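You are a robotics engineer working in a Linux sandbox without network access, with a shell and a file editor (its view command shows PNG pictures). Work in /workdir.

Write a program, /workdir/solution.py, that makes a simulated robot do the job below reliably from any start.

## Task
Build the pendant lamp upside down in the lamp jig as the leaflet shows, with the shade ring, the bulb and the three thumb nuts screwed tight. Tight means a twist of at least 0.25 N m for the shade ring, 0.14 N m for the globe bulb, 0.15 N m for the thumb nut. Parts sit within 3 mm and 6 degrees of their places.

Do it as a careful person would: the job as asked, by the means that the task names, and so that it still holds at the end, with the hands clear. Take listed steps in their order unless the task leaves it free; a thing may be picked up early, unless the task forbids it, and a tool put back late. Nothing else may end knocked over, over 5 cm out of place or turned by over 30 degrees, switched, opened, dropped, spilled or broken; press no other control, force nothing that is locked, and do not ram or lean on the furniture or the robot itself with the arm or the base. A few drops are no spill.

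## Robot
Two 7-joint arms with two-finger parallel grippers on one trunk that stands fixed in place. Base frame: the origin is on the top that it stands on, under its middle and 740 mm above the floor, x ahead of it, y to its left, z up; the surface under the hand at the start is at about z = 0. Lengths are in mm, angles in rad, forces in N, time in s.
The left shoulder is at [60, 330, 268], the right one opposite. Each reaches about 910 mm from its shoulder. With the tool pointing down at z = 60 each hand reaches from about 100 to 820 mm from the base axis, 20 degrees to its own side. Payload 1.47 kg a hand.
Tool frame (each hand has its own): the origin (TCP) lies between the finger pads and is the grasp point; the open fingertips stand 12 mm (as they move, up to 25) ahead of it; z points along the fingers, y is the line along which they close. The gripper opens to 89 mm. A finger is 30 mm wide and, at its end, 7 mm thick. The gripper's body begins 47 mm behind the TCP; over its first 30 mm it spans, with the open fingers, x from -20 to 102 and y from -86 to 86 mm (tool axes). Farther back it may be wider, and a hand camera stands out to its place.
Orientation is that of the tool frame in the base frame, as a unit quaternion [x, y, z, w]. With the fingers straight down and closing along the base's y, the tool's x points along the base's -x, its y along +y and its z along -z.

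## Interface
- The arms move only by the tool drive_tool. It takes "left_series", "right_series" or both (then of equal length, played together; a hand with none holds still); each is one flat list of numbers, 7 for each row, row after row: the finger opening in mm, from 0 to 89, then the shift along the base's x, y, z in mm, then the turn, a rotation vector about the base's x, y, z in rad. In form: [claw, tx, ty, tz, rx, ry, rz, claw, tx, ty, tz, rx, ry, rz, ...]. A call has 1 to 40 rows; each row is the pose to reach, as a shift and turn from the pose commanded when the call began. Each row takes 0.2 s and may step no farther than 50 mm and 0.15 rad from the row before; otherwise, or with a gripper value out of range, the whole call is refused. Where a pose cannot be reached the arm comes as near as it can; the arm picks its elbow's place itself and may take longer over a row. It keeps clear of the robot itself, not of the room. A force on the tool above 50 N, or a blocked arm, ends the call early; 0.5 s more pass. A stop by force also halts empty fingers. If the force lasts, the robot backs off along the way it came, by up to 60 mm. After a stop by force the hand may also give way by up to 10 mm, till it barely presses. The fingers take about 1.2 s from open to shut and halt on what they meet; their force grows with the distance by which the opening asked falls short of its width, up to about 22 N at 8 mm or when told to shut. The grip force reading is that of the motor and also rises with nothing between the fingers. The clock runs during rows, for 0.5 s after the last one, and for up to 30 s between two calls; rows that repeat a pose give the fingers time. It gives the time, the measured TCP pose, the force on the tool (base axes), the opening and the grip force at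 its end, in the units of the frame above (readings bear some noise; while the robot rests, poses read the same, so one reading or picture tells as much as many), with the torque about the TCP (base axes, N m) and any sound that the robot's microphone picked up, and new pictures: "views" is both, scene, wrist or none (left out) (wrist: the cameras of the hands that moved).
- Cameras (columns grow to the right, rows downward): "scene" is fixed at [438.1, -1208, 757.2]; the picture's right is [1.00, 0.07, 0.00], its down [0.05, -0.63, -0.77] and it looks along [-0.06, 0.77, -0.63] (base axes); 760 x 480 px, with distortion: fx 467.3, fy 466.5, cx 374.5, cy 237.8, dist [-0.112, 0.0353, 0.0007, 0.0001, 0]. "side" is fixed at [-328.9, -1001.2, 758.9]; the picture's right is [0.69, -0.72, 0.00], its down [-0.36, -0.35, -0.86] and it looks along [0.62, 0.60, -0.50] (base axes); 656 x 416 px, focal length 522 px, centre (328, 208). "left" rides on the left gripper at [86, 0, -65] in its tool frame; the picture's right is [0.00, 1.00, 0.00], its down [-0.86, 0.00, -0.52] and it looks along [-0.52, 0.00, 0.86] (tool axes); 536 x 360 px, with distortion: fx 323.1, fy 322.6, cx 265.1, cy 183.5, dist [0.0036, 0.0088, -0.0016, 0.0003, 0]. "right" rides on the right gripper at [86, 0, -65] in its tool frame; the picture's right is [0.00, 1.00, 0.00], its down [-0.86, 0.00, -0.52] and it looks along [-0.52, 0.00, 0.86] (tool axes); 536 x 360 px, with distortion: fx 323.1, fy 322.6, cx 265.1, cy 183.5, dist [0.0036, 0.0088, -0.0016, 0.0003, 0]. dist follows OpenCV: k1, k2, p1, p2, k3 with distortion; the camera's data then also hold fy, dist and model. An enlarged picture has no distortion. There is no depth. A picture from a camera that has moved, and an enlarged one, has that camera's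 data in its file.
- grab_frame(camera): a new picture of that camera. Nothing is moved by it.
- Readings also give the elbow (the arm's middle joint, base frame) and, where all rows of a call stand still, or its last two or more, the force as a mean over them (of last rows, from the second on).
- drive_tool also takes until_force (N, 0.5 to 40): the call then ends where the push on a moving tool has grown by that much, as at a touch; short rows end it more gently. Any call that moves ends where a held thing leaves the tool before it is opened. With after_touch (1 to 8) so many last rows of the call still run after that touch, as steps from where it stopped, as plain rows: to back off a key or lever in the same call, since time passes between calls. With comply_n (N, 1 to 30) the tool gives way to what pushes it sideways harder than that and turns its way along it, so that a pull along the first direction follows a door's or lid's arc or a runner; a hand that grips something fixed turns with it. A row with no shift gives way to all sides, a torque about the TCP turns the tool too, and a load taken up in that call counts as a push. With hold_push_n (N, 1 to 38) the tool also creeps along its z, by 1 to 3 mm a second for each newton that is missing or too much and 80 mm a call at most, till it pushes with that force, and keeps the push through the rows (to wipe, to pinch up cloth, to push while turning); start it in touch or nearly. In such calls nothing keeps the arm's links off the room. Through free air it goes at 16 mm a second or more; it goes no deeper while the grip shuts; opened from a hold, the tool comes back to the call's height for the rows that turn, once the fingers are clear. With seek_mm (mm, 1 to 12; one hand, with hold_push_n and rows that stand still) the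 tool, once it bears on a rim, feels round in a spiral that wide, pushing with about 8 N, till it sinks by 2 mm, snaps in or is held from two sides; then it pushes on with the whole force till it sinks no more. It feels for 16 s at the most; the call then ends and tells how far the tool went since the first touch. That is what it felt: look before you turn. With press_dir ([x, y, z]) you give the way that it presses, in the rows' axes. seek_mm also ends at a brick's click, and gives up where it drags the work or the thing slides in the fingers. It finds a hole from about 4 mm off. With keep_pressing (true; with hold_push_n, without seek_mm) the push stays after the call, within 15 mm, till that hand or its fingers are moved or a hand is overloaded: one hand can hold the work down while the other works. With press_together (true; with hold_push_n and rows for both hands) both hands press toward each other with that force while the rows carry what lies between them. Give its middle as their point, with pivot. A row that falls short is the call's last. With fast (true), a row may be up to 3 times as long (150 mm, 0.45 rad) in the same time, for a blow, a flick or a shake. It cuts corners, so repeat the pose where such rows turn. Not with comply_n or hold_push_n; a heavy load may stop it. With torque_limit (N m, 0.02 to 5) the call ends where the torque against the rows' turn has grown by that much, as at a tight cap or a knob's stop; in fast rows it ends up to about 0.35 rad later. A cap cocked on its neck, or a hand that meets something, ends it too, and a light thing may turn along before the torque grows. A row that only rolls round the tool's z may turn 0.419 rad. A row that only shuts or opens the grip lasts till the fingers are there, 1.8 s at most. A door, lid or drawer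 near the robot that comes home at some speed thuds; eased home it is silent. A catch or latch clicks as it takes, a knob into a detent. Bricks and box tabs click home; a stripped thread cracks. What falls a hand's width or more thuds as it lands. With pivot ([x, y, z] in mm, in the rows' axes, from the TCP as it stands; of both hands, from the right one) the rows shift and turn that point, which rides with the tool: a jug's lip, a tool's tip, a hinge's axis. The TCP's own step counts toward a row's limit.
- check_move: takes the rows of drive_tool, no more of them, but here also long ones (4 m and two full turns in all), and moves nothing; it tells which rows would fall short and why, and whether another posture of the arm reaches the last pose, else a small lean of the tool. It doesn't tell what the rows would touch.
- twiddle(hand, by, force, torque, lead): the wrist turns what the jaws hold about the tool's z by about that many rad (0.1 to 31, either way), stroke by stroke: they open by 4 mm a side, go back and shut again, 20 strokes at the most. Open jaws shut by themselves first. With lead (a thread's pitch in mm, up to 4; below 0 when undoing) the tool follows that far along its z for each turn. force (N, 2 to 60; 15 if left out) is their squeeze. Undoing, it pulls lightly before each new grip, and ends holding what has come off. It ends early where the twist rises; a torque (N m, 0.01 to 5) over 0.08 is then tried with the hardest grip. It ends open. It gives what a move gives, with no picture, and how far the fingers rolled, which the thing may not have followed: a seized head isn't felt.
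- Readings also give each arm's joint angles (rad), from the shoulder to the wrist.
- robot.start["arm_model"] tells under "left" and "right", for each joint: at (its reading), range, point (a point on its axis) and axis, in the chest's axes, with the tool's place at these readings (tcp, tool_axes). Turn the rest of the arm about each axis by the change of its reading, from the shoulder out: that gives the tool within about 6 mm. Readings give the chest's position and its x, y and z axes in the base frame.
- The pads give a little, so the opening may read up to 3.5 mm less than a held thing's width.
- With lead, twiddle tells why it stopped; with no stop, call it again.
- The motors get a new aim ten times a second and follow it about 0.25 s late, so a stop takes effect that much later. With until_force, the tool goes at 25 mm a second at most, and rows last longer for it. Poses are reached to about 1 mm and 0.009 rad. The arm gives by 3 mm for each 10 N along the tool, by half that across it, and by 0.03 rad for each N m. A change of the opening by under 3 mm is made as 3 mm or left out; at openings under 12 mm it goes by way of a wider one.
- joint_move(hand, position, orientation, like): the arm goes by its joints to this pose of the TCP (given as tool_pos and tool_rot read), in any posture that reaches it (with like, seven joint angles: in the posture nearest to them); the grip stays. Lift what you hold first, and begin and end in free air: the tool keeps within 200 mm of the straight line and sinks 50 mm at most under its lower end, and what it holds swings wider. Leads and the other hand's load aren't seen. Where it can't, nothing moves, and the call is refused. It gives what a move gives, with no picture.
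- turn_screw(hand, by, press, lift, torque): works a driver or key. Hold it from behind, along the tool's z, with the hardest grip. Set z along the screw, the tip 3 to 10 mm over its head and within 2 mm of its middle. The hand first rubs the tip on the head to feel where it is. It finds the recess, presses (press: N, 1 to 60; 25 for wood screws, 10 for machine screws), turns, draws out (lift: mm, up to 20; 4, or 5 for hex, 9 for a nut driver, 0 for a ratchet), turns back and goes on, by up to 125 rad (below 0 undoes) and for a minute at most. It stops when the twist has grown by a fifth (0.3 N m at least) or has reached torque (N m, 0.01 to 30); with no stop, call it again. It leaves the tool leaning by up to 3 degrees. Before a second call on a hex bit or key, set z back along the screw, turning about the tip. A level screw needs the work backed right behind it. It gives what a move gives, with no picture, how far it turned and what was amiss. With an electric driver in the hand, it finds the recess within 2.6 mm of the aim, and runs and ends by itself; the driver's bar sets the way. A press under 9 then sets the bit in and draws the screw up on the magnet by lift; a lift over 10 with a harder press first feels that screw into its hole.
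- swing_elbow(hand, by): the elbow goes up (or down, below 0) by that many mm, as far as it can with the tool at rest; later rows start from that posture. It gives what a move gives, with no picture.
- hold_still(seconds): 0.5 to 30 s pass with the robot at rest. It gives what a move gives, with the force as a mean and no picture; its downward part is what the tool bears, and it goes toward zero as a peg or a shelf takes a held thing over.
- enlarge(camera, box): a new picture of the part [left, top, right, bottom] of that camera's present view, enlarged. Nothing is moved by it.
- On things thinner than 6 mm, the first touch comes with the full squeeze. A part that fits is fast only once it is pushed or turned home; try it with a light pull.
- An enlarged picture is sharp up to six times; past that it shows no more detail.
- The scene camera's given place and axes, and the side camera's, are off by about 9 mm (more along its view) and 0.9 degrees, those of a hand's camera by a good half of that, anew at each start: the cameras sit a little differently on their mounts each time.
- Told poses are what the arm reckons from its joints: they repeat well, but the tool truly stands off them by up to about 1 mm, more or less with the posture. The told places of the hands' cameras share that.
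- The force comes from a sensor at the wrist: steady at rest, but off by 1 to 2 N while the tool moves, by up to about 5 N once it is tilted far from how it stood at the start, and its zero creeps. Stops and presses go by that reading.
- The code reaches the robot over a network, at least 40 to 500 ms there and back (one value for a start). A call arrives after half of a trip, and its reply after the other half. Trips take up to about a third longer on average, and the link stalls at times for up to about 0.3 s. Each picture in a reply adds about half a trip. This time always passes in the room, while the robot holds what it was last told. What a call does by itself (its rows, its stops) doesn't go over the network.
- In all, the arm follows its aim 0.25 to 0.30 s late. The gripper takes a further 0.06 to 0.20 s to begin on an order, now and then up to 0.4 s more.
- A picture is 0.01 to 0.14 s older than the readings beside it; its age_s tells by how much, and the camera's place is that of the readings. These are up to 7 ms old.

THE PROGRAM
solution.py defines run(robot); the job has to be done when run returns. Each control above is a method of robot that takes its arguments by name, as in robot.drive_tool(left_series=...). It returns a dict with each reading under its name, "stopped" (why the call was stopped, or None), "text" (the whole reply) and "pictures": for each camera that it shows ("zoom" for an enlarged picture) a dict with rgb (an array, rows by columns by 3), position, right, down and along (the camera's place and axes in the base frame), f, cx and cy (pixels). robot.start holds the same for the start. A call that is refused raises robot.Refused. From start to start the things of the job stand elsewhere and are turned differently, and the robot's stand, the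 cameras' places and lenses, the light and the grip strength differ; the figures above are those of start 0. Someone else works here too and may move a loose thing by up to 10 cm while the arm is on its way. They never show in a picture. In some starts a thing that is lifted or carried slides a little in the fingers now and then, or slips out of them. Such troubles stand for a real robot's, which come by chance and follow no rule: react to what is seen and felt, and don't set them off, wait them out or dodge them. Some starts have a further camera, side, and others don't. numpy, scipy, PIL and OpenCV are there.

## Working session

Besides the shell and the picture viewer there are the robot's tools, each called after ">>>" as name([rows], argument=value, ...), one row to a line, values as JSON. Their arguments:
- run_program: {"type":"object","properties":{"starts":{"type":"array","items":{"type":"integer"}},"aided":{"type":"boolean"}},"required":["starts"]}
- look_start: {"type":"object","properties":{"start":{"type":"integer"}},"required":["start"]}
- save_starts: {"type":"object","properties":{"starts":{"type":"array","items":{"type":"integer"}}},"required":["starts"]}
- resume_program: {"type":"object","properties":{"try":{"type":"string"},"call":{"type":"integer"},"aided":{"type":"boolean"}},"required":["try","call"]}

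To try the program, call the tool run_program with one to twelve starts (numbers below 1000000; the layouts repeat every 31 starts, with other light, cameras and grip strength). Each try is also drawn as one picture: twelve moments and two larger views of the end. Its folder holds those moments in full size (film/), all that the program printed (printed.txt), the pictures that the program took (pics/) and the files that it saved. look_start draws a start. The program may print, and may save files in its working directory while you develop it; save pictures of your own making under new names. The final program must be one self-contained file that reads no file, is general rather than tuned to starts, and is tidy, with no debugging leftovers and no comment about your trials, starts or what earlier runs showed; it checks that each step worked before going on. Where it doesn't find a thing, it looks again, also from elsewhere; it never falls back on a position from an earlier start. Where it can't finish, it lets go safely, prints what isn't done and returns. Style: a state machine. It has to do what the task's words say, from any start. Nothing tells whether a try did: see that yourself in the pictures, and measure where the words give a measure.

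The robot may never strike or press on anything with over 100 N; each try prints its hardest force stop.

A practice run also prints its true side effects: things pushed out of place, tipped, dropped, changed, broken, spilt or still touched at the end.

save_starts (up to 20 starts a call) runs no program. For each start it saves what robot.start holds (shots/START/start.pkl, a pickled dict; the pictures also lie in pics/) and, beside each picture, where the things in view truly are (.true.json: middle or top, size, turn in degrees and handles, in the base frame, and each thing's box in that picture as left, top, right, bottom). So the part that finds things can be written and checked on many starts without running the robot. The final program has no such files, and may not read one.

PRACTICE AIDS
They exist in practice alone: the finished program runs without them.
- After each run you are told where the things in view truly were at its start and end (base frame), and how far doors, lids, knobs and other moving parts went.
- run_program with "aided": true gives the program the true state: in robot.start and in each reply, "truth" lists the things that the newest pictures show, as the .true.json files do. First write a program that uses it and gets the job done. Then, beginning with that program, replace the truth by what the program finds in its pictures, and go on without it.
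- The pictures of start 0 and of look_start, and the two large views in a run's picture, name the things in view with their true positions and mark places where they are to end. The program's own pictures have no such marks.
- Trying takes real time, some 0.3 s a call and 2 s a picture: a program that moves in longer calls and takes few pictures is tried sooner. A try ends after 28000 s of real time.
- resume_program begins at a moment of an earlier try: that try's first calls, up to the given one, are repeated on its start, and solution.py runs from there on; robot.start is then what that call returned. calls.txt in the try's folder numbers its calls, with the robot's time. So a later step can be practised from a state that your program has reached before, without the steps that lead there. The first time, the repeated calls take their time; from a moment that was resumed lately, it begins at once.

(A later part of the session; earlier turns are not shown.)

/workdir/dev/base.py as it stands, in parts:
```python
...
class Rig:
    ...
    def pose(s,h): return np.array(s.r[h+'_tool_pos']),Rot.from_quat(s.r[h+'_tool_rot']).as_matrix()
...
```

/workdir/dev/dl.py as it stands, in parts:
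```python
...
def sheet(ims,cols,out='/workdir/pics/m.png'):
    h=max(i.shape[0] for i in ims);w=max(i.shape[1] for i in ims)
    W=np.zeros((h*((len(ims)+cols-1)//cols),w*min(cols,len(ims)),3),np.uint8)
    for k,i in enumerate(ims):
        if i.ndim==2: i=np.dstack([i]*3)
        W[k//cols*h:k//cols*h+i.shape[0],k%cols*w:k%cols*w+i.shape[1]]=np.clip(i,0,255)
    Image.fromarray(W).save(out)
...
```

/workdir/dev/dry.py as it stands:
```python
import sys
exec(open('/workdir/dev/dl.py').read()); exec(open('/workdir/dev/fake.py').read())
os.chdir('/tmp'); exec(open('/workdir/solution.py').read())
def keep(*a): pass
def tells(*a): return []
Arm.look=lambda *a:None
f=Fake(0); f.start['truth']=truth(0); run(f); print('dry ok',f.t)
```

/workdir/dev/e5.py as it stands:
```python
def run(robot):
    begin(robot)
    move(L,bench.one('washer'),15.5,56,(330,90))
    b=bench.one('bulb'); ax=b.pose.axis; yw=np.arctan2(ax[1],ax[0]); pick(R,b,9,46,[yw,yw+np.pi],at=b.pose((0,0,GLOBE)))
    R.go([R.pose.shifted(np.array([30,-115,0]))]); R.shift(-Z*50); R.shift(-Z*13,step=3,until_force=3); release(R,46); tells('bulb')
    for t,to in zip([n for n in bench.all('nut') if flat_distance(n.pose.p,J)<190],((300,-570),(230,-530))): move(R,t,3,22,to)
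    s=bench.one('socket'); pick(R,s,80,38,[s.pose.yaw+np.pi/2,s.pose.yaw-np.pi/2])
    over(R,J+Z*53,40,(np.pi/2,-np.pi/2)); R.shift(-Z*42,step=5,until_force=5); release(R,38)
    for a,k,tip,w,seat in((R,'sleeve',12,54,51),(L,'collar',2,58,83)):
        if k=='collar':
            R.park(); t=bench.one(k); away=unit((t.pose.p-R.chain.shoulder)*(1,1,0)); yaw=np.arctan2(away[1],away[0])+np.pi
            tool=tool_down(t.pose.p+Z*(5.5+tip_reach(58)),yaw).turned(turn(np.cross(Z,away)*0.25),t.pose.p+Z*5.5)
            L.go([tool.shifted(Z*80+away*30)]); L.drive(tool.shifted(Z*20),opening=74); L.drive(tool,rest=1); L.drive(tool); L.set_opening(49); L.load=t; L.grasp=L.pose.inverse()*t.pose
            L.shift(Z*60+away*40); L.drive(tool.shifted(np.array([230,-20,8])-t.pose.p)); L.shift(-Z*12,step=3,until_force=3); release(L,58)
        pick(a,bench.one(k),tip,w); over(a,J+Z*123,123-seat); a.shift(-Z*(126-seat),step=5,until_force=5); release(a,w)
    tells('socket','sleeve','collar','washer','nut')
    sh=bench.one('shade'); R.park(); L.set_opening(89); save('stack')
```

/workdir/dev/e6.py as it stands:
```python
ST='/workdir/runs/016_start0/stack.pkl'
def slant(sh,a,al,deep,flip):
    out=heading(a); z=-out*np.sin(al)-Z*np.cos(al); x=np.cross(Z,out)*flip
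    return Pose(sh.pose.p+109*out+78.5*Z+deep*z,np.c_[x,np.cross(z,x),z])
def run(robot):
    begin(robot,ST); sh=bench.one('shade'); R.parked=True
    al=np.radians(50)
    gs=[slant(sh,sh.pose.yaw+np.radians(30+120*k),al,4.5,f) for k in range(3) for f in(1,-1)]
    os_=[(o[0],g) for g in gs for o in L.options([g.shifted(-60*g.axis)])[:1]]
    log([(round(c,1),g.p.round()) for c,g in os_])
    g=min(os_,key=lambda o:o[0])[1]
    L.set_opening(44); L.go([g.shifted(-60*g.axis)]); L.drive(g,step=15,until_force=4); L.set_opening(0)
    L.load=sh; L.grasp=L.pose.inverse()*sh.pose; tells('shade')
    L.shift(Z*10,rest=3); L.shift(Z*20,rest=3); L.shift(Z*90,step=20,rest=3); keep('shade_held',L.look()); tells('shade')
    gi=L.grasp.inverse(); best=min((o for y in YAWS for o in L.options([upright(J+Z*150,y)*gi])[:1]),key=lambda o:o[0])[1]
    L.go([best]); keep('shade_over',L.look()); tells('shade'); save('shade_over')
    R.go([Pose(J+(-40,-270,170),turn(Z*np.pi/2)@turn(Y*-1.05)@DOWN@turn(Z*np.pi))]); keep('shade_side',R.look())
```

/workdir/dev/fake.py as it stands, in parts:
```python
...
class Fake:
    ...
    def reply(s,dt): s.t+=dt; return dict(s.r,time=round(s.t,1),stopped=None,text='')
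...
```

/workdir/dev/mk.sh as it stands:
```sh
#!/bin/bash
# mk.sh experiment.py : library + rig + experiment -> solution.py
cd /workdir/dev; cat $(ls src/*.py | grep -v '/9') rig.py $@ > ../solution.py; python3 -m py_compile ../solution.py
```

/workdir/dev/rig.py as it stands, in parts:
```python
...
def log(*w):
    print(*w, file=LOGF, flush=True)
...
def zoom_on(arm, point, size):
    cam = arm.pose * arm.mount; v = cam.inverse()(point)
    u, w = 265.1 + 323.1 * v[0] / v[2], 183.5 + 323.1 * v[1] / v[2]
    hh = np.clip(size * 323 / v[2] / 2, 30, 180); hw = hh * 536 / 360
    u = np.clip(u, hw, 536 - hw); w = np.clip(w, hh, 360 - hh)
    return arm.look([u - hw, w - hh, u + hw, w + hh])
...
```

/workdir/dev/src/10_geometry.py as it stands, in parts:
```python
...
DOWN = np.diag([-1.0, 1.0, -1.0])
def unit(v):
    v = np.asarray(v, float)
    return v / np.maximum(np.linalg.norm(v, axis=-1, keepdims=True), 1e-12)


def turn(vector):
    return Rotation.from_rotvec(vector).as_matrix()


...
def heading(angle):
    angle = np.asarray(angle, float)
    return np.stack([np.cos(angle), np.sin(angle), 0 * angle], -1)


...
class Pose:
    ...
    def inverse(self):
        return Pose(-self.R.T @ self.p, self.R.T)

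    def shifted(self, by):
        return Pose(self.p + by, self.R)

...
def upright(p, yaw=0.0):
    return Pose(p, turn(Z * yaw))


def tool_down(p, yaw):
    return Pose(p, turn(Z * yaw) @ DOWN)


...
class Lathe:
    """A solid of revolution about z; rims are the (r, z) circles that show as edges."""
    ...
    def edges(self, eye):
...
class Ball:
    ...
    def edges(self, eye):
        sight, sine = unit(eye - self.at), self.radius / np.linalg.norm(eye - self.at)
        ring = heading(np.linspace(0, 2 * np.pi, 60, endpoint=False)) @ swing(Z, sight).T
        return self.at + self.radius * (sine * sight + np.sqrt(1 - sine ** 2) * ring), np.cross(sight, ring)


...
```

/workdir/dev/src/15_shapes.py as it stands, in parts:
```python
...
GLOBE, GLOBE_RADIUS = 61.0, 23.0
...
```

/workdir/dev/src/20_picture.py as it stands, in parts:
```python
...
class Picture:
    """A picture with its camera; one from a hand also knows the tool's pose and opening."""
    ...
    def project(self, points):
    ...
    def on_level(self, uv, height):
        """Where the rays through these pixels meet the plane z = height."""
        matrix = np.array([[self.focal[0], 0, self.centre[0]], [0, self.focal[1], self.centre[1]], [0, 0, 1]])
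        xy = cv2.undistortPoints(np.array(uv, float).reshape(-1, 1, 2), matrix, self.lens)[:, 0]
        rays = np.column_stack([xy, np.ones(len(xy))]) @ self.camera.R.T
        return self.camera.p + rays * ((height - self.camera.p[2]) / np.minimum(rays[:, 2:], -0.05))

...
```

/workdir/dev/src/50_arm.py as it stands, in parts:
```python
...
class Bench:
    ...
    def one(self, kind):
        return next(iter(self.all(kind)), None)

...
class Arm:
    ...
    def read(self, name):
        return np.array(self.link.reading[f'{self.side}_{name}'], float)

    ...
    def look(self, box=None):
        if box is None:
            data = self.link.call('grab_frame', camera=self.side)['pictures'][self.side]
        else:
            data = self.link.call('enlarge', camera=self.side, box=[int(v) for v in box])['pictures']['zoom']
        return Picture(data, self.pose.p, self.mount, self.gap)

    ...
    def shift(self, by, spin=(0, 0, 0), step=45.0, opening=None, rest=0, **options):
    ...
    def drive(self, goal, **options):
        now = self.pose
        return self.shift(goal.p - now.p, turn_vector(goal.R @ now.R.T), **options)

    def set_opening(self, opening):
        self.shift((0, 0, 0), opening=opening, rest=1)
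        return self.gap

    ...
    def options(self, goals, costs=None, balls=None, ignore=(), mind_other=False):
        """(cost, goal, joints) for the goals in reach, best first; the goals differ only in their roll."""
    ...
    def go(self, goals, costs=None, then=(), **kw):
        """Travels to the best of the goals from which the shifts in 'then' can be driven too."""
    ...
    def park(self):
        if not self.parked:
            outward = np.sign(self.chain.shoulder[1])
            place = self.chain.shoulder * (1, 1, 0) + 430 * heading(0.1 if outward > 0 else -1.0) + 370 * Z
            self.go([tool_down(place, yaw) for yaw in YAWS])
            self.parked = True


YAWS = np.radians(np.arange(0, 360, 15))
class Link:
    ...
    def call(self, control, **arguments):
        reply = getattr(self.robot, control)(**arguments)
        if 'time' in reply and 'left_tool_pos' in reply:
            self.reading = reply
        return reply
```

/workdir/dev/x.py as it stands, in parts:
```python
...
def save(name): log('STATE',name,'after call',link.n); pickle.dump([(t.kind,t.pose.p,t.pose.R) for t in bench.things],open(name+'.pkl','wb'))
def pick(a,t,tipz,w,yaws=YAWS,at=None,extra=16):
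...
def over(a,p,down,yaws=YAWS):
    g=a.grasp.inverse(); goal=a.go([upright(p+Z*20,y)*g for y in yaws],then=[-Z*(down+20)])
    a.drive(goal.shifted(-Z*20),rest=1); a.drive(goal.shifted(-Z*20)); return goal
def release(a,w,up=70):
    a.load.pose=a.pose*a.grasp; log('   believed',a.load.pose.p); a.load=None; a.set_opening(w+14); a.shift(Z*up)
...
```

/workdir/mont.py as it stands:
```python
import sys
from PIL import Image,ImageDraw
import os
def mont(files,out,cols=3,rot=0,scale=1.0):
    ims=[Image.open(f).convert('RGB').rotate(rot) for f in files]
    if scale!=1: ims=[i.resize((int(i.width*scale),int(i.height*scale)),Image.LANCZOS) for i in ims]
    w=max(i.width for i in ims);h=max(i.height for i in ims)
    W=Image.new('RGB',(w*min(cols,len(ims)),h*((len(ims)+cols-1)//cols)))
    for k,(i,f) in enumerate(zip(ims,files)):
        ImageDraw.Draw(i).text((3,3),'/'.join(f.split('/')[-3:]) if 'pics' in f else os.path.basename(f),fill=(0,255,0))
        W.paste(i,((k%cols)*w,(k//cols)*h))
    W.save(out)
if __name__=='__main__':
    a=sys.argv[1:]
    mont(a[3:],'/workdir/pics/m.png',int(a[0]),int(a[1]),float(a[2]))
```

View /workdir/pics/m.png

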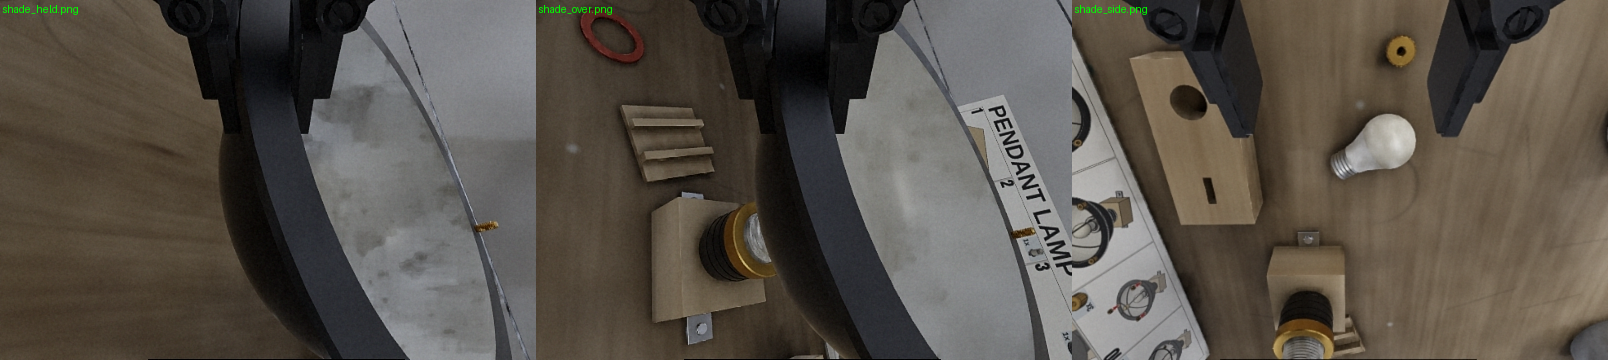

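```bash
cd /workdir/dev
python3 - <<'EOF'
s=open('e6.py').read()
s=s.replace("np.radians(50)","np.radians(47.5)")
s=s[:s.index("    L.shift(Z*10,rest=3)")]
s+="""    L.shift(Z*120,step=20,rest=3); tells('shade'); keep('shade_held',L.look())
    gi=L.grasp.inverse(); best=min((o for y in YAWS for o in L.options([upright(J+Z*150,y)*gi])[:1]),key=lambda o:o[0])[1]
    L.go([best]); L.drive(best.shifted(-Z*25),rest=2); L.drive(best.shifted(-Z*25),rest=2); tells('shade')
    R.go([Pose(J+(-40,-270,200),turn(Z*np.pi/2)@turn(Y*-1.3)@DOWN@turn(Z*np.pi))]); keep('shade_side',R.look())
    R.go([tool_down(J+(0,-150,300),np.pi/2)]); keep('shade_above',R.look()); R.park()
    L.shift(-Z*33,step=3,until_force=2.5); tells('shade','socket')
    L.set_opening(44); sh.pose=L.pose*L.grasp; L.load=None; L.shift(-60*L.pose.axis,step=20); tells('shade','socket'); save('shade_on')
    pick(L,bench.one('washer'),0.8,56,extra=10); keep('washer_held',L.look()); tells('washer')
    over(L,J+Z*123,26); keep('washer_over',L.look()); L.shift(-Z*29,step=3,until_force=3); release(L,52,110)
    pick(L,bench.one('ring'),3,56); over(L,J+Z*123,26); keep('ring_over',L.look()); L.shift(-Z*25,step=2,until_force=4); tells('washer','ring','shade'); save('ring_set')
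"""
open('e6.py','w').write(s)
EOF
./mk.sh x.py e6.py; python3 dry.py 2>&1 | tail -5
```

```text
dry ok 66.87306089418254
```

>>> resume_program(try="016_start0", call=99, aided=true)

```text
start 0: the program ran to its end; ended at 223 s after 54 calls; force stops 0; side effects: pd ring is still touched; picture: runs/018_start0/film.png
truly, at the start (base frame, mm): lamp socket middle [387.0, -407.0, 51.0], turned -43.0 degrees; neck sleeve middle [492.0, -92.0, 16.0], turned -145.0 degrees; brass collar middle [132.0, -182.0, 6.0], turned -63.0 degrees; dome shade middle [530.0, 261.0, 47.0], turned -130.0 degrees; heat washer middle [384.0, -11.0, 17.0], turned -72.0 degrees; wire guard middle [572.0, -631.0, 34.0], turned 39.0 degrees; shade ring middle [241.0, 95.0, 7.0], turned -123.0 degrees; globe bulb middle [311.0, -187.0, 20.0], turned 36.0 degrees; thumb nut middle [345.0, -131.0, 8.0], turned 23.0 degrees; thumb nut middle [319.0, -385.0, 8.0], turned 21.0 degrees; thumb nut middle [483.0, -176.0, 8.0], turned 51.0 degrees; socket block middle [485.0, -310.0, 19.0], turned -90.0 degrees; washer rest middle [384.0, -11.0, 8.0], turned -72.0 degrees; lamp leaflet middle [663.0, -188.0, 133.0], turned -87.0 degrees
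truly, at the end (base frame, mm): lamp socket middle [405.0, -129.0, 66.0], turned -90.0 degrees; neck sleeve middle [406.0, -129.0, 67.0], turned -148.0 degrees; brass collar middle [405.0, -129.0, 89.0], turned -41.0 degrees; dome shade middle [348.0, -261.0, 52.0], turned 148.0 degrees; heat washer middle [405.0, -130.0, 99.0], turned -91.0 degrees; wire guard middle [572.0, -631.0, 34.0], turned 39.0 degrees; shade ring middle [405.0, -129.0, 117.0], turned -120.0 degrees; globe bulb middle [300.0, -366.0, 20.0], turned -51.0 degrees; thumb nut middle [301.0, -570.0, 8.0], turned 23.0 degrees; thumb nut middle [319.0, -387.0, 8.0], turned 18.0 degrees; thumb nut middle [231.0, -530.0, 8.0], turned 53.0 degrees; washer rest middle [384.0, -12.0, 8.0], turned -72.0 degrees; socket block middle [485.0, -310.0, 19.0], turned -90.0 degrees; lamp leaflet middle [663.0, -188.0, 133.0], turned -87.0 degrees
```

```bash
cd /workdir; R=$(ls -d runs/*|tail -1); grep -v '^\[' $R/log.txt | sed 's/the force on the tool changed.*//' | cut -c1-150; tail -3 $R/calls.txt | cut -c1-100; python3 mont.py 3 180 1 $R/shade_side.png $R/shade_above.png $R/washer_held.png $R/washer_over.png $R/ring_over.png
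```

```text
  #1 147.1 drive l p[404.3,-129.5,176.6] F[-0.4,0.5,0.1] M[-0.07,-0.05,0.01] g44.0/0.0  
  #2 149.2 joint l p[504.0,113.6,116.4] F[-0.4,0.1,0.6] M[-0.07,-0.03,-0.06] g44.0/0.1  
  #3 152.2 drive l p[511.4,156.9,75.4] F[-0.7,0.5,0.5] M[-0.08,-0.07,-0.1] g44.0/0.0 {'until_force': 4} 
  #4 154.7 drive l p[511.3,156.8,75.5] F[-0.6,0.7,0.2] M[-0.39,0.0,-0.09] g16.6/21.4  
   TRUE dome shade [530.0, 262.0, 52.0] yaw -130.0 tilt 3
  #6 157.3 drive l p[511.6,156.4,195.9] F[-0.6,0.3,-2.8] M[-0.37,-0.01,-0.09] g16.6/22.4  
   TRUE dome shade [530.0, 262.0, 173.0] yaw -130.0 tilt 3
  #9 159.3 joint l p[299.3,-129.1,225.6] F[-0.5,0.8,-2.4] M[-0.08,0.32,-0.09] g16.3/21.9  
  #10 160.5 drive l p[299.0,-130.0,200.5] F[-0.6,0.7,-2.7] M[-0.05,0.3,-0.08] g16.3/21.8  
  #11 161.8 drive l p[299.3,-128.8,201.0] F[-0.6,0.8,-2.6] M[-0.07,0.3,-0.09] g16.3/22.0  
   TRUE dome shade [408.0, -132.0, 170.0] yaw 148.0 tilt 2
  #13 167.1 joint r p[364.6,-400.0,199.6] F[0.4,0.2,-0.6] M[0.05,0.07,0.07] g68.1/0.0  
  #15 172.9 joint r p[405.0,-279.5,300.1] F[-0.2,-0.4,-0.2] M[0.05,-0.02,-0.01] g68.1/0.1  
  #17 175.3 joint r p[292.0,-692.4,369.7] F[0.7,-0.1,0.1] M[0.01,0.12,-0.01] g68.1/0.0  
  #18 176.7 drive l p[299.5,-129.0,195.6] F[-0.9,0.6,-1.3] M[-0.07,0.24,-0.1] g15.9/21.8 {'until_force': 2.5} stopped in row 4 (left hand): 
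   TRUE lamp socket [405.0, -129.0, 66.0] yaw -91.0 tilt 0
   TRUE dome shade [408.0, -132.0, 165.0] yaw 148.0 tilt 2
  #20 179.0 drive l p[298.9,-129.4,195.3] F[-0.7,0.0,1.4] M[-0.04,-0.04,-0.09] g44.0/0.5  
  #21 180.4 drive l p[255.0,-128.6,235.8] F[-1.0,0.6,0.3] M[-0.06,-0.08,-0.07] g43.7/0.1  
   TRUE lamp socket [405.0, -129.0, 66.0] yaw -92.0 tilt 0
   TRUE dome shade [404.0, -158.0, 150.0] yaw 130.0 tilt 33
STATE shade_on after call 22
PICK washer
  #23 181.4 drive l p[254.6,-128.8,261.0] F[-0.6,0.7,0.5] M[-0.07,-0.04,-0.08] g43.7/0.0  
  #24 183.2 joint l p[330.4,90.5,260.9] F[-0.5,0.7,0.2] M[-0.1,-0.09,0.01] g43.7/0.0  
  #25 184.7 drive l p[330.8,89.1,111.1] F[-1.0,0.5,-0.3] M[-0.08,-0.17,0.02] g43.7/0.1  
  #26 185.7 drive l p[330.5,89.6,31.8] F[-0.8,0.3,0.8] M[-0.04,-0.14,0.02] g65.5/0.0  
  #27 186.7 drive l p[330.6,89.6,21.5] F[-0.7,0.7,0.5] M[-0.1,-0.12,0.02] g65.5/0.1  
  #28 188.1 drive l p[330.8,89.2,22.1] F[-0.5,0.2,2.2] M[-0.08,-0.09,0.01] g55.9/18.9  
  #29 189.8 drive l p[331.0,90.1,81.7] F[-0.7,0.7,0.2] M[-0.1,-0.12,0.01] g55.9/18.1  
   TRUE heat washer [331.0, 91.0, 62.0] yaw -73.0 tilt 0
  #32 191.5 drive l p[330.4,90.1,231.6] F[-0.5,0.7,0.0] M[-0.1,-0.09,0.02] g55.9/18.1  
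  #33 193.4 joint l p[405.0,-130.5,231.3] F[-0.7,0.6,0.3] M[-0.09,-0.11,0.02] g55.9/18.1  
  #34 195.2 drive l p[404.8,-130.1,165.7] F[-0.7,0.6,0.0] M[-0.09,-0.11,0.01] g55.9/18.5  
  #35 196.3 drive l p[405.3,-129.8,145.0] F[-0.9,0.8,0.0] M[-0.12,-0.13,0.01] g55.9/18.2  
  #36 197.1 drive l p[405.2,-130.1,145.9] F[-0.5,0.5,0.0] M[-0.06,-0.09,0.02] g55.9/17.7  
  #38 200.1 drive l p[405.2,-131.0,120.0] F[-0.6,1.1,0.8] M[-0.12,-0.08,0.01] g55.9/17.8 {'until_force': 3} stopped in row 10 (left hand): 
   believed [ 405.14 -130.49   97.8 ]
  #39 201.5 drive l p[405.2,-131.0,120.0] F[-0.3,0.7,0.3] M[-0.08,-0.05,0.02] g65.9/0.0  
  #40 202.8 drive l p[404.5,-130.4,229.1] F[-0.5,0.9,0.1] M[-0.13,-0.08,0.01] g65.9/0.0  
PICK ring
  #41 204.9 joint l p[240.5,94.8,204.1] F[-0.7,0.8,0.1] M[-0.12,-0.11,0.02] g65.9/0.0  
  #42 206.5 drive l p[241.2,95.5,114.1] F[-0.6,0.4,0.1] M[-0.07,-0.09,0.02] g65.9/0.1  
  #43 207.5 drive l p[241.2,94.4,33.4] F[-0.8,0.7,0.3] M[-0.09,-0.12,0.01] g72.2/0.0  
  #44 208.6 drive l p[241.3,95.1,23.3] F[-0.4,0.4,0.2] M[-0.06,-0.06,0.02] g72.2/0.1  
  #45 211.0 drive l p[241.3,94.9,23.4] F[-0.7,1.2,2.7] M[-0.11,-0.07,0.02] g55.9/17.5  
  #46 212.6 drive l p[240.9,95.5,82.5] F[-0.7,0.4,-0.1] M[-0.05,-0.11,0.02] g55.9/17.6  
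  #47 214.1 drive l p[240.8,95.8,231.9] F[-0.6,0.4,0.0] M[-0.05,-0.09,0.02] g55.9/18.4  
  #48 217.1 joint l p[405.2,-128.9,233.0] F[-0.5,0.8,0.0] M[-0.11,-0.08,0.02] g55.9/17.6  
  #49 218.1 drive l p[405.7,-130.3,166.3] F[-0.7,0.6,0.4] M[-0.09,-0.11,0.01] g55.9/18.2  
  #50 219.1 drive l p[404.7,-129.8,146.3] F[-0.5,0.6,0.3] M[-0.09,-0.09,0.03] g55.9/17.9  
  #51 219.9 drive l p[405.7,-129.3,146.0] F[-0.9,0.6,0.3] M[-0.09,-0.14,0.02] g55.9/17.7  
  #53 222.4 drive l p[405.8,-130.0,133.7] F[-0.5,0.3,0.8] M[-0.07,-0.1,0.03] g55.9/17.9 {'until_force': 4} stopped in row 9 (left hand): 
   TRUE dome shade [348.0, -261.0, 52.0] yaw 148.0 tilt 6
   TRUE heat washer [405.0, -130.0, 99.0] yaw -91.0 tilt 3
   TRUE shade ring [405.0, -129.0, 117.0] yaw -120.0 tilt 0
STATE ring_set after call 54
151 220.0 s grab_frame
152 222.4 s drive_tool
153 222.5 s grab_frame
```

View /workdir/pics/m.png

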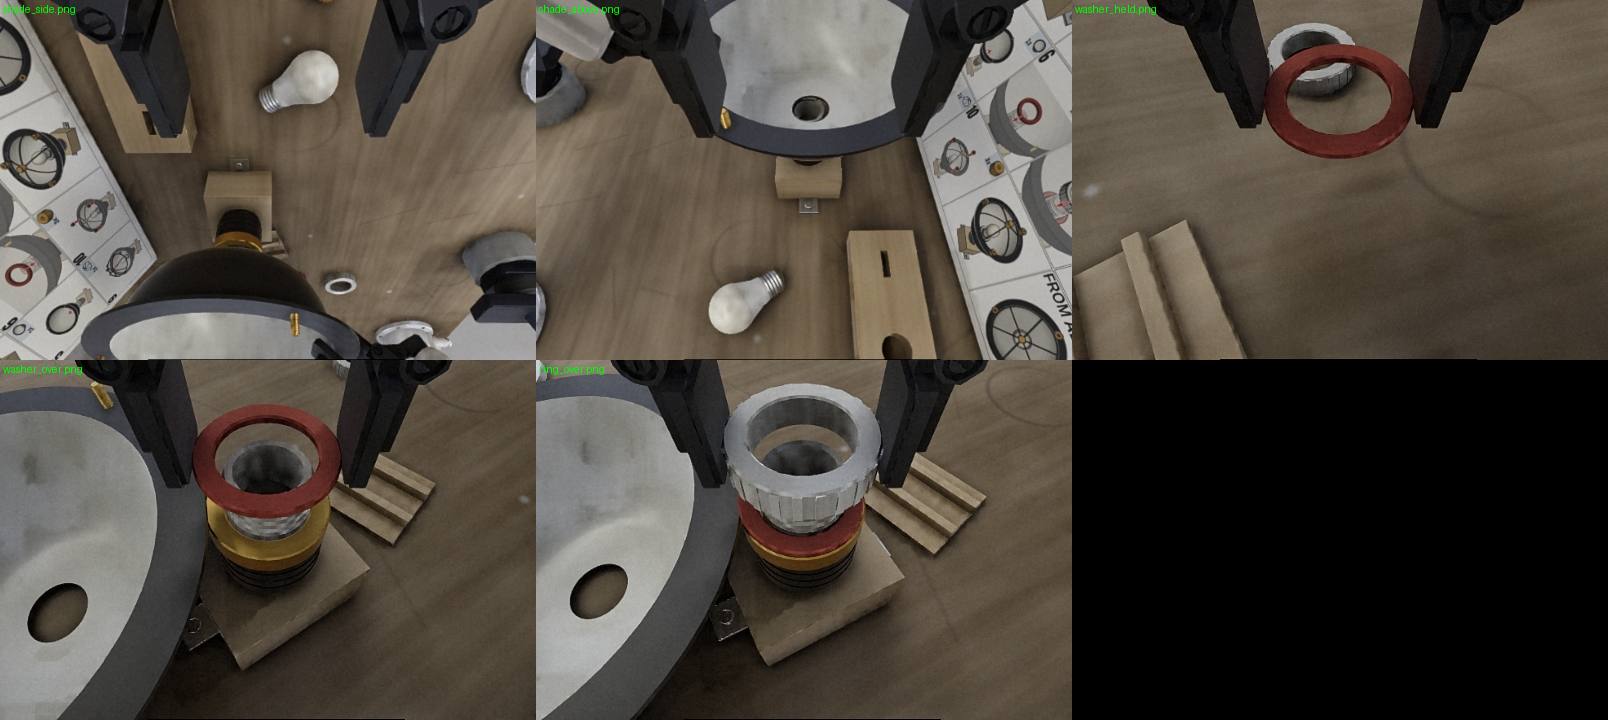

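```bash
cd /workdir/dev
python3 - <<'EOF'
s=open('e6.py').read()
s=s[:s.index("    L.go([best]); L.drive")]
s=s.replace("    al=np.radians(47.5)","""    b=bench.one('bulb'); ax=b.pose.axis; yw=np.arctan2(ax[1],ax[0]); pick(R,b,9,46,[yw,yw+np.pi],at=b.pose((0,0,GLOBE)))
    R.go([R.pose.shifted(np.array([70,-150,0]))]); R.shift(-Z*50); R.shift(-Z*13,step=3,until_force=3); release(R,46); R.set_opening(89)
    gd=bench.one('guard'); R.go([tool_down(gd.pose.p+(-20,15,210),-0.6)]); keep('guard_top',R.look()); keep('guard_knob',zoom_on(R,gd.pose.p+Z*60,60))
    for k in range(3): keep(f'guard_eye{k}',zoom_on(R,gd.pose.p+109*heading(gd.pose.yaw+np.radians(90+120*k)),70))
    R.go([Pose(gd.pose.p+(-200,0,110),turn(Y*-1.25)@DOWN)]); keep('guard_side',R.look()); R.park()
    al=np.radians(45)""")
s=s.replace("; keep('shade_held',L.look())","")
s+="""    L.go([best]); L.drive(best.shifted(-Z*25),rest=2); keep('shade_over',L.look())
    t=[t for t in tells('shade') if t['name']=='dome shade'][0]; lean=unit((L.pose.p-J)*(1,1,0))*np.radians(t['tilt'])
    hole=np.array(t['centre'])-47*(Z+lean); log('hole',hole)
    L.shift((J-hole)*(1,1,0),rest=2); tells('shade')
    z0=L.pose.p[2]; L.shift(-Z*33,step=3,until_force=2.5); tells('shade','socket')
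    if z0-L.pose.p[2]<15: return
    L.set_opening(44); sh.pose=L.pose*L.grasp; L.load=None; L.shift(-60*L.pose.axis,step=20); tells('shade','socket'); save('shade_on')
    L.set_opening(66); pick(L,bench.one('washer'),0.8,56,extra=10)
    over(L,J+Z*123,26); keep('washer_over',L.look()); L.shift(-Z*29,step=3,until_force=3); release(L,52,110)
    pick(L,bench.one('ring'),3,56); over(L,J+Z*123,26); L.shift(-Z*25,step=2,until_force=4); tells('washer','ring','shade'); save('ring_set')
    for k in range(3):
        r=link.call('twiddle',hand='left',by=20,force=20,torque=0.4,lead=3); log(L.joints); tells('ring','socket')
        if r['stopped'] or 'twist' in r['text']: break
"""
open('e6.py','w').write(s)
EOF
sed -i 's/^def tells(\*a): return \[\]/def tells(*a): return [dict(name="dome shade",centre=[405,-130,170],tilt=0)]/' dry.py; cat >> fake.py <<'EOF'
    def twiddle(s,**kw): return s.reply(5)
EOF
./mk.sh x.py e6.py; python3 dry.py 2>&1 | tail -5
```

```text
dry ok 95.81149793865926
```

>>> resume_program(try="016_start0", call=99, aided=true)

```text
start 0: the program ran to its end; ended at 351 s after 73 calls; force stops 0; side effects: none; picture: runs/019_start0/film.png
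truly, at the start (base frame, mm): lamp socket middle [387.0, -407.0, 51.0], turned -43.0 degrees; neck sleeve middle [492.0, -92.0, 16.0], turned -145.0 degrees; brass collar middle [132.0, -182.0, 6.0], turned -63.0 degrees; dome shade middle [530.0, 261.0, 47.0], turned -130.0 degrees; heat washer middle [384.0, -11.0, 17.0], turned -72.0 degrees; wire guard middle [572.0, -631.0, 34.0], turned 39.0 degrees; shade ring middle [241.0, 95.0, 7.0], turned -123.0 degrees; globe bulb middle [311.0, -187.0, 20.0], turned 36.0 degrees; thumb nut middle [345.0, -131.0, 8.0], turned 23.0 degrees; thumb nut middle [319.0, -385.0, 8.0], turned 21.0 degrees; thumb nut middle [483.0, -176.0, 8.0], turned 51.0 degrees; socket block middle [485.0, -310.0, 19.0], turned -90.0 degrees; washer rest middle [384.0, -11.0, 8.0], turned -72.0 degrees; lamp leaflet middle [663.0, -188.0, 133.0], turned -87.0 degrees
truly, at the end (base frame, mm): lamp socket middle [405.0, -130.0, 66.0], turned -89.0 degrees; neck sleeve middle [405.0, -131.0, 67.0], turned -146.0 degrees; brass collar middle [405.0, -131.0, 89.0], turned -40.0 degrees; dome shade middle [524.0, 255.0, 47.0], turned -129.0 degrees; heat washer middle [404.0, -132.0, 97.0], turned -89.0 degrees; wire guard middle [572.0, -631.0, 34.0], turned 39.0 degrees; shade ring middle [405.0, -130.0, 106.0], turned -151.0 degrees; globe bulb middle [413.0, -452.0, 20.0], turned 36.0 degrees; thumb nut middle [301.0, -570.0, 8.0], turned 23.0 degrees; thumb nut middle [319.0, -385.0, 8.0], turned 21.0 degrees; thumb nut middle [231.0, -530.0, 8.0], turned 53.0 degrees; washer rest middle [384.0, -12.0, 8.0], turned -72.0 degrees; socket block middle [485.0, -310.0, 19.0], turned -90.0 degrees; lamp leaflet middle [663.0, -188.0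, 133.0], turned -87.0 degrees
```

```bash
cd /workdir; R=$(ls -d runs/*|tail -1); grep -v '^\[' $R/log.txt | sed 's/the force on the tool changed.*//' | grep -E -B1 'TRUE|hole|twid|STATE|stopped' | grep -v '^--' | cut -c1-420; tail -1 $R/calls.txt | cut -c1-100; python3 mont.py 3 180 1 $R/guard_*.png
```

```text
  #8 160.2 drive r p[396.9,-463.5,40.9] F[0.0,-0.2,-0.5] M[0.02,0.02,-0.01] g45.9/21.7  
  #9 161.9 drive r p[397.4,-463.6,31.4] F[0.0,-0.4,0.5] M[0.06,-0.01,0.01] g45.9/21.6 {'until_force': 3} stopped in row 5 (right hand): 
  #25 189.9 drive l p[511.8,156.6,75.6] F[0.0,0.0,1.3] M[-0.17,-0.07,-0.17] g16.3/21.6  
   TRUE dome shade [530.0, 261.0, 47.0] yaw -130.0 tilt 0
  #27 191.6 drive l p[512.0,156.7,176.7] F[-0.8,0.9,0.1] M[-0.1,-0.09,-0.1] g0.0/18.3  stopped in row 6 (left hand): the held thing left the tool; the commanded pose is now the measured one
   TRUE dome shade [526.0, 257.0, 47.0] yaw -129.0 tilt 0
  #30 194.6 drive l p[298.7,-129.7,200.3] F[-0.8,0.7,0.5] M[-0.08,-0.05,-0.07] g0.0/17.8  
   TRUE dome shade [524.0, 255.0, 47.0] yaw -129.0 tilt 0
hole [524. 255.   0.]
  #33 195.9 drive l p[284.8,-174.9,200.0] F[-1.0,0.6,0.6] M[-0.06,-0.06,-0.05] g0.0/17.9  left hand out of reach, approached as far as the arm can: row 2 (row 2: the arm would meet the other arm; short by 42.0 mm and 0.0 rad)
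   TRUE dome shade [524.0, 255.0, 47.0] yaw -129.0 tilt 0
  #35 199.1 drive l p[284.8,-175.3,167.4] F[-0.5,0.5,0.5] M[-0.06,-0.03,-0.04] g0.0/17.5 {'until_force': 2.5} 
   TRUE lamp socket [405.0, -129.0, 66.0] yaw -91.0 tilt 0
   TRUE dome shade [524.0, 255.0, 47.0] yaw -129.0 tilt 0
  #38 202.0 drive l p[263.8,-175.0,188.6] F[-0.8,0.7,0.5] M[-0.07,-0.06,-0.06] g44.0/0.1  left hand out of reach, approached as far as the arm can: row 2 (row 2: the arm would meet the other arm; short by 10.0 mm and 0.0 rad)
   TRUE lamp socket [405.0, -129.0, 66.0] yaw -91.0 tilt 0
   TRUE dome shade [524.0, 255.0, 47.0] yaw -129.0 tilt 0
STATE shade_on after call 39
  #67 238.6 drive l p[404.2,-129.9,147.3] F[-0.9,0.4,0.1] M[-0.05,-0.14,0.04] g55.9/17.7  
  #68 241.1 drive l p[404.1,-130.0,134.5] F[-0.9,0.2,0.5] M[-0.04,-0.12,0.03] g55.9/17.8 {'until_force': 4} stopped in row 10 (left hand): 
   TRUE dome shade [524.0, 255.0, 47.0] yaw -129.0 tilt 0
   TRUE heat washer [405.0, -131.0, 97.0] yaw -91.0 tilt 0
   TRUE shade ring [405.0, -130.0, 117.0] yaw -120.0 tilt 0
STATE ring_set after call 69
  #70 305.9 twidd l p[404.6,-130.3,126.4] F[-0.5,0.3,0.0] M[-0.05,-0.05,0.03] g69.9/0.1 {'by': 20, 'force': 20, 'torque': 0.4, 'lead': 3} fingers rolled: 19.373 / strokes: 7
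   TRUE lamp socket [405.0, -130.0, 66.0] yaw -93.0 tilt 0
   TRUE shade ring [405.0, -130.0, 109.0] yaw -151.0 tilt 0
  #72 351.0 twidd l p[404.6,-131.0,125.3] F[-0.6,0.1,-0.2] M[0.0,-0.07,0.03] g69.9/0.1 {'by': 20, 'force': 20, 'torque': 0.4, 'lead': 3} fingers rolled: 6.423 / strokes: 5 / stopped: the twist at the wrist rose to the torque asked for
   TRUE lamp socket [405.0, -130.0, 66.0] yaw -89.0 tilt 0
   TRUE shade ring [405.0, -130.0, 106.0] yaw -151.0 tilt 0
172 351.1 s grab_frame
```

View /workdir/pics/m.png

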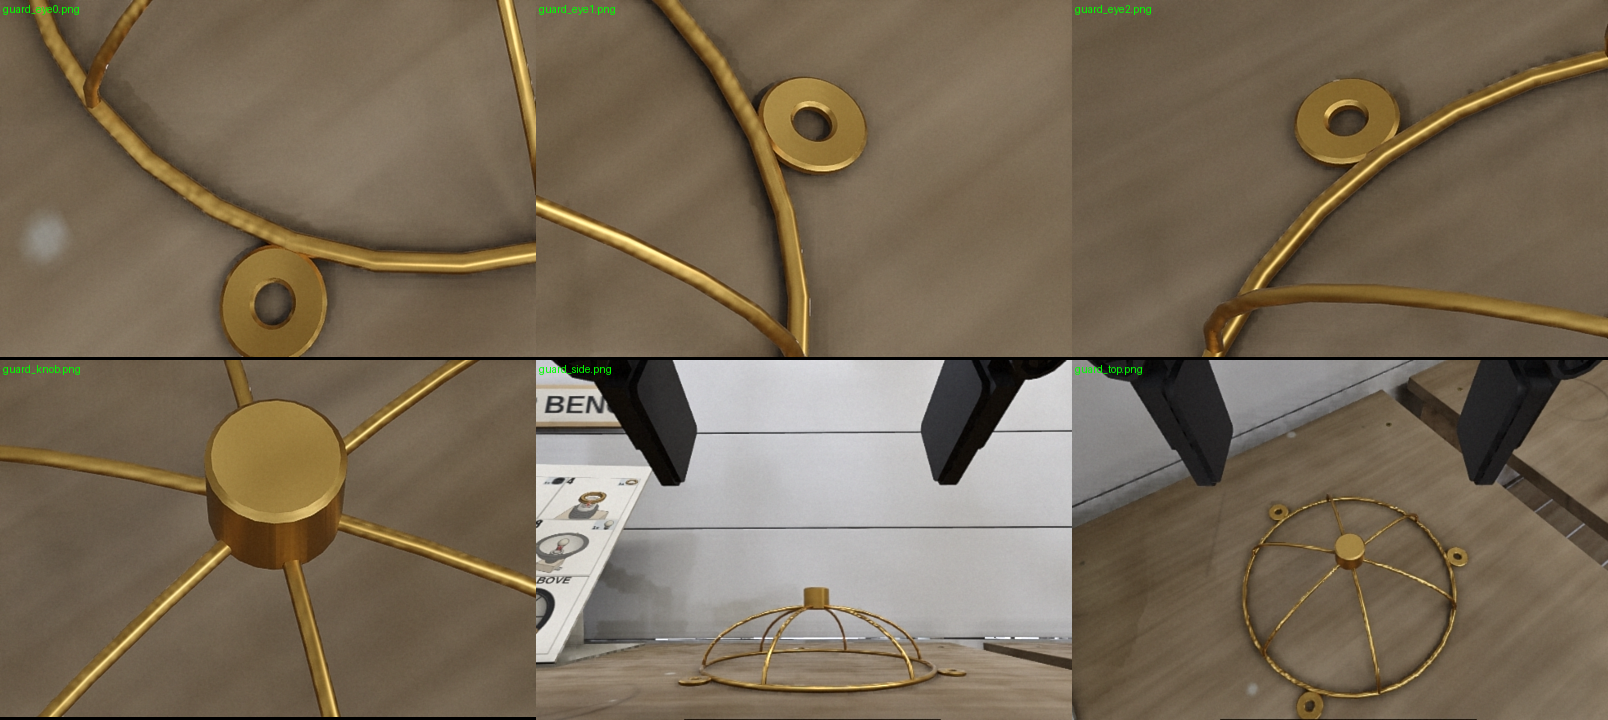

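```bash
cd /workdir/dev
cat >> dl.py <<'EOF'
def saved(run):
    S=pickle.load(open(glob.glob(f'/workdir/runs/{run}*/saved.pkl')[0],'rb')); out={}
    for n in S:
        p=Picture.__new__(Picture); p.__dict__.update(S[n]); p.camera=Pose(*S[n]['camera']); p.tool=S[n]['tool'] and Pose(*S[n]['tool']); out[n]=p
    return out
def overlay(pic,pts,k=2,box=None,col=(0,255,0),im=None):
    if im is None: im=cv2.resize(pic.rgb,None,fx=k,fy=k,interpolation=cv2.INTER_CUBIC)
    for u,v in (pic.project(pts)+0.5)*k-0.5:
        if 0<=u<im.shape[1] and 0<=v<im.shape[0]: cv2.circle(im,(int(round(u)),int(round(v))),1 if k>2 else 0,col,-1)
    return im
EOF
cat > t5.py <<'EOF'
exec(open('dl.py').read())
p=saved('018')['shade_side']; J=np.array([405,-129.7,0])
im=cv2.resize(np.clip(p.rgb*2.0,0,255).astype(np.uint8),None,fx=4,fy=4,interpolation=cv2.INTER_CUBIC)
pose=Pose((409.8,-132,123.3),turn(Y*-0.04))
a=np.linspace(0,6.283,400)
overlay(p,pose(np.vstack([120*heading(a)+80*Z,98*heading(a)+80*Z])),4,im=im)
prof=[(r,z) for r,z in [(30,0),(45,5),(60,14),(72,25),(82,38),(90,50),(96,63),(100,77)]]
L=Lathe([(0,0)]+prof+[(0,77)],(),list(zip(prof,prof[1:]))); e,_=L.edges(pose.inverse()(p.camera.p)); overlay(p,pose(e),4,col=(255,0,0),im=im)
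g=saved('019'); q=g['guard_side']; im2=cv2.resize(q.rgb,None,fx=4,fy=4,interpolation=cv2.INTER_CUBIC)
G=upright((572,-631,0),np.radians(39+90)); t=np.linspace(0,np.pi/2,30)
overlay(q,G(np.vstack([97*heading(a)+2*Z]+[97*np.sin(t)[:,None]*heading(np.radians(30+60*k))+Z*(2+52*np.cos(t)[:,None]) for k in range(6)]+[11*heading(a)+69*Z,11*heading(a)+52*Z])),4,im=im2)
sheet([im[:560,600:1900][::-1,::-1],im2[80:560,400:1700][::-1,::-1]],1)
def unp(p,uv,z): return G.inverse()(p.on_level(uv,z))
def rot(u,v): return (535-u,356-v)
print('knob top',unp(g['guard_knob'],[rot(205,100),rot(347,100),rot(276,40),rot(276,163)],68))
for n,pts in(('guard_eye1',[(223,122),(331,128),(272,78),(284,172),(256,118),(300,124),(278,101),(280,141),(238,160),(254,160)]),):
    print(unp(g[n],[rot(*x) for x in pts],3))
EOF
python3 t5.py
```

```text
knob top [[ -6.68 -12.28  68.  ]
 [-13.28  10.48  68.  ]
 [-21.34  -4.09  68.  ]
 [  1.37   2.3   68.  ]]
[[-61.84  84.44   3.  ]
 [-66.39 104.89   3.  ]
 [-74.54  92.62   3.  ]
 [-54.16  97.04   3.  ]
 [-64.54  90.56   3.  ]
 [-65.6   98.98   3.  ]
 [-69.59  94.31   3.  ]
 [-60.73  95.61   3.  ]
 [-54.29  88.23   3.  ]
 [-55.15  91.2    3.  ]]
```

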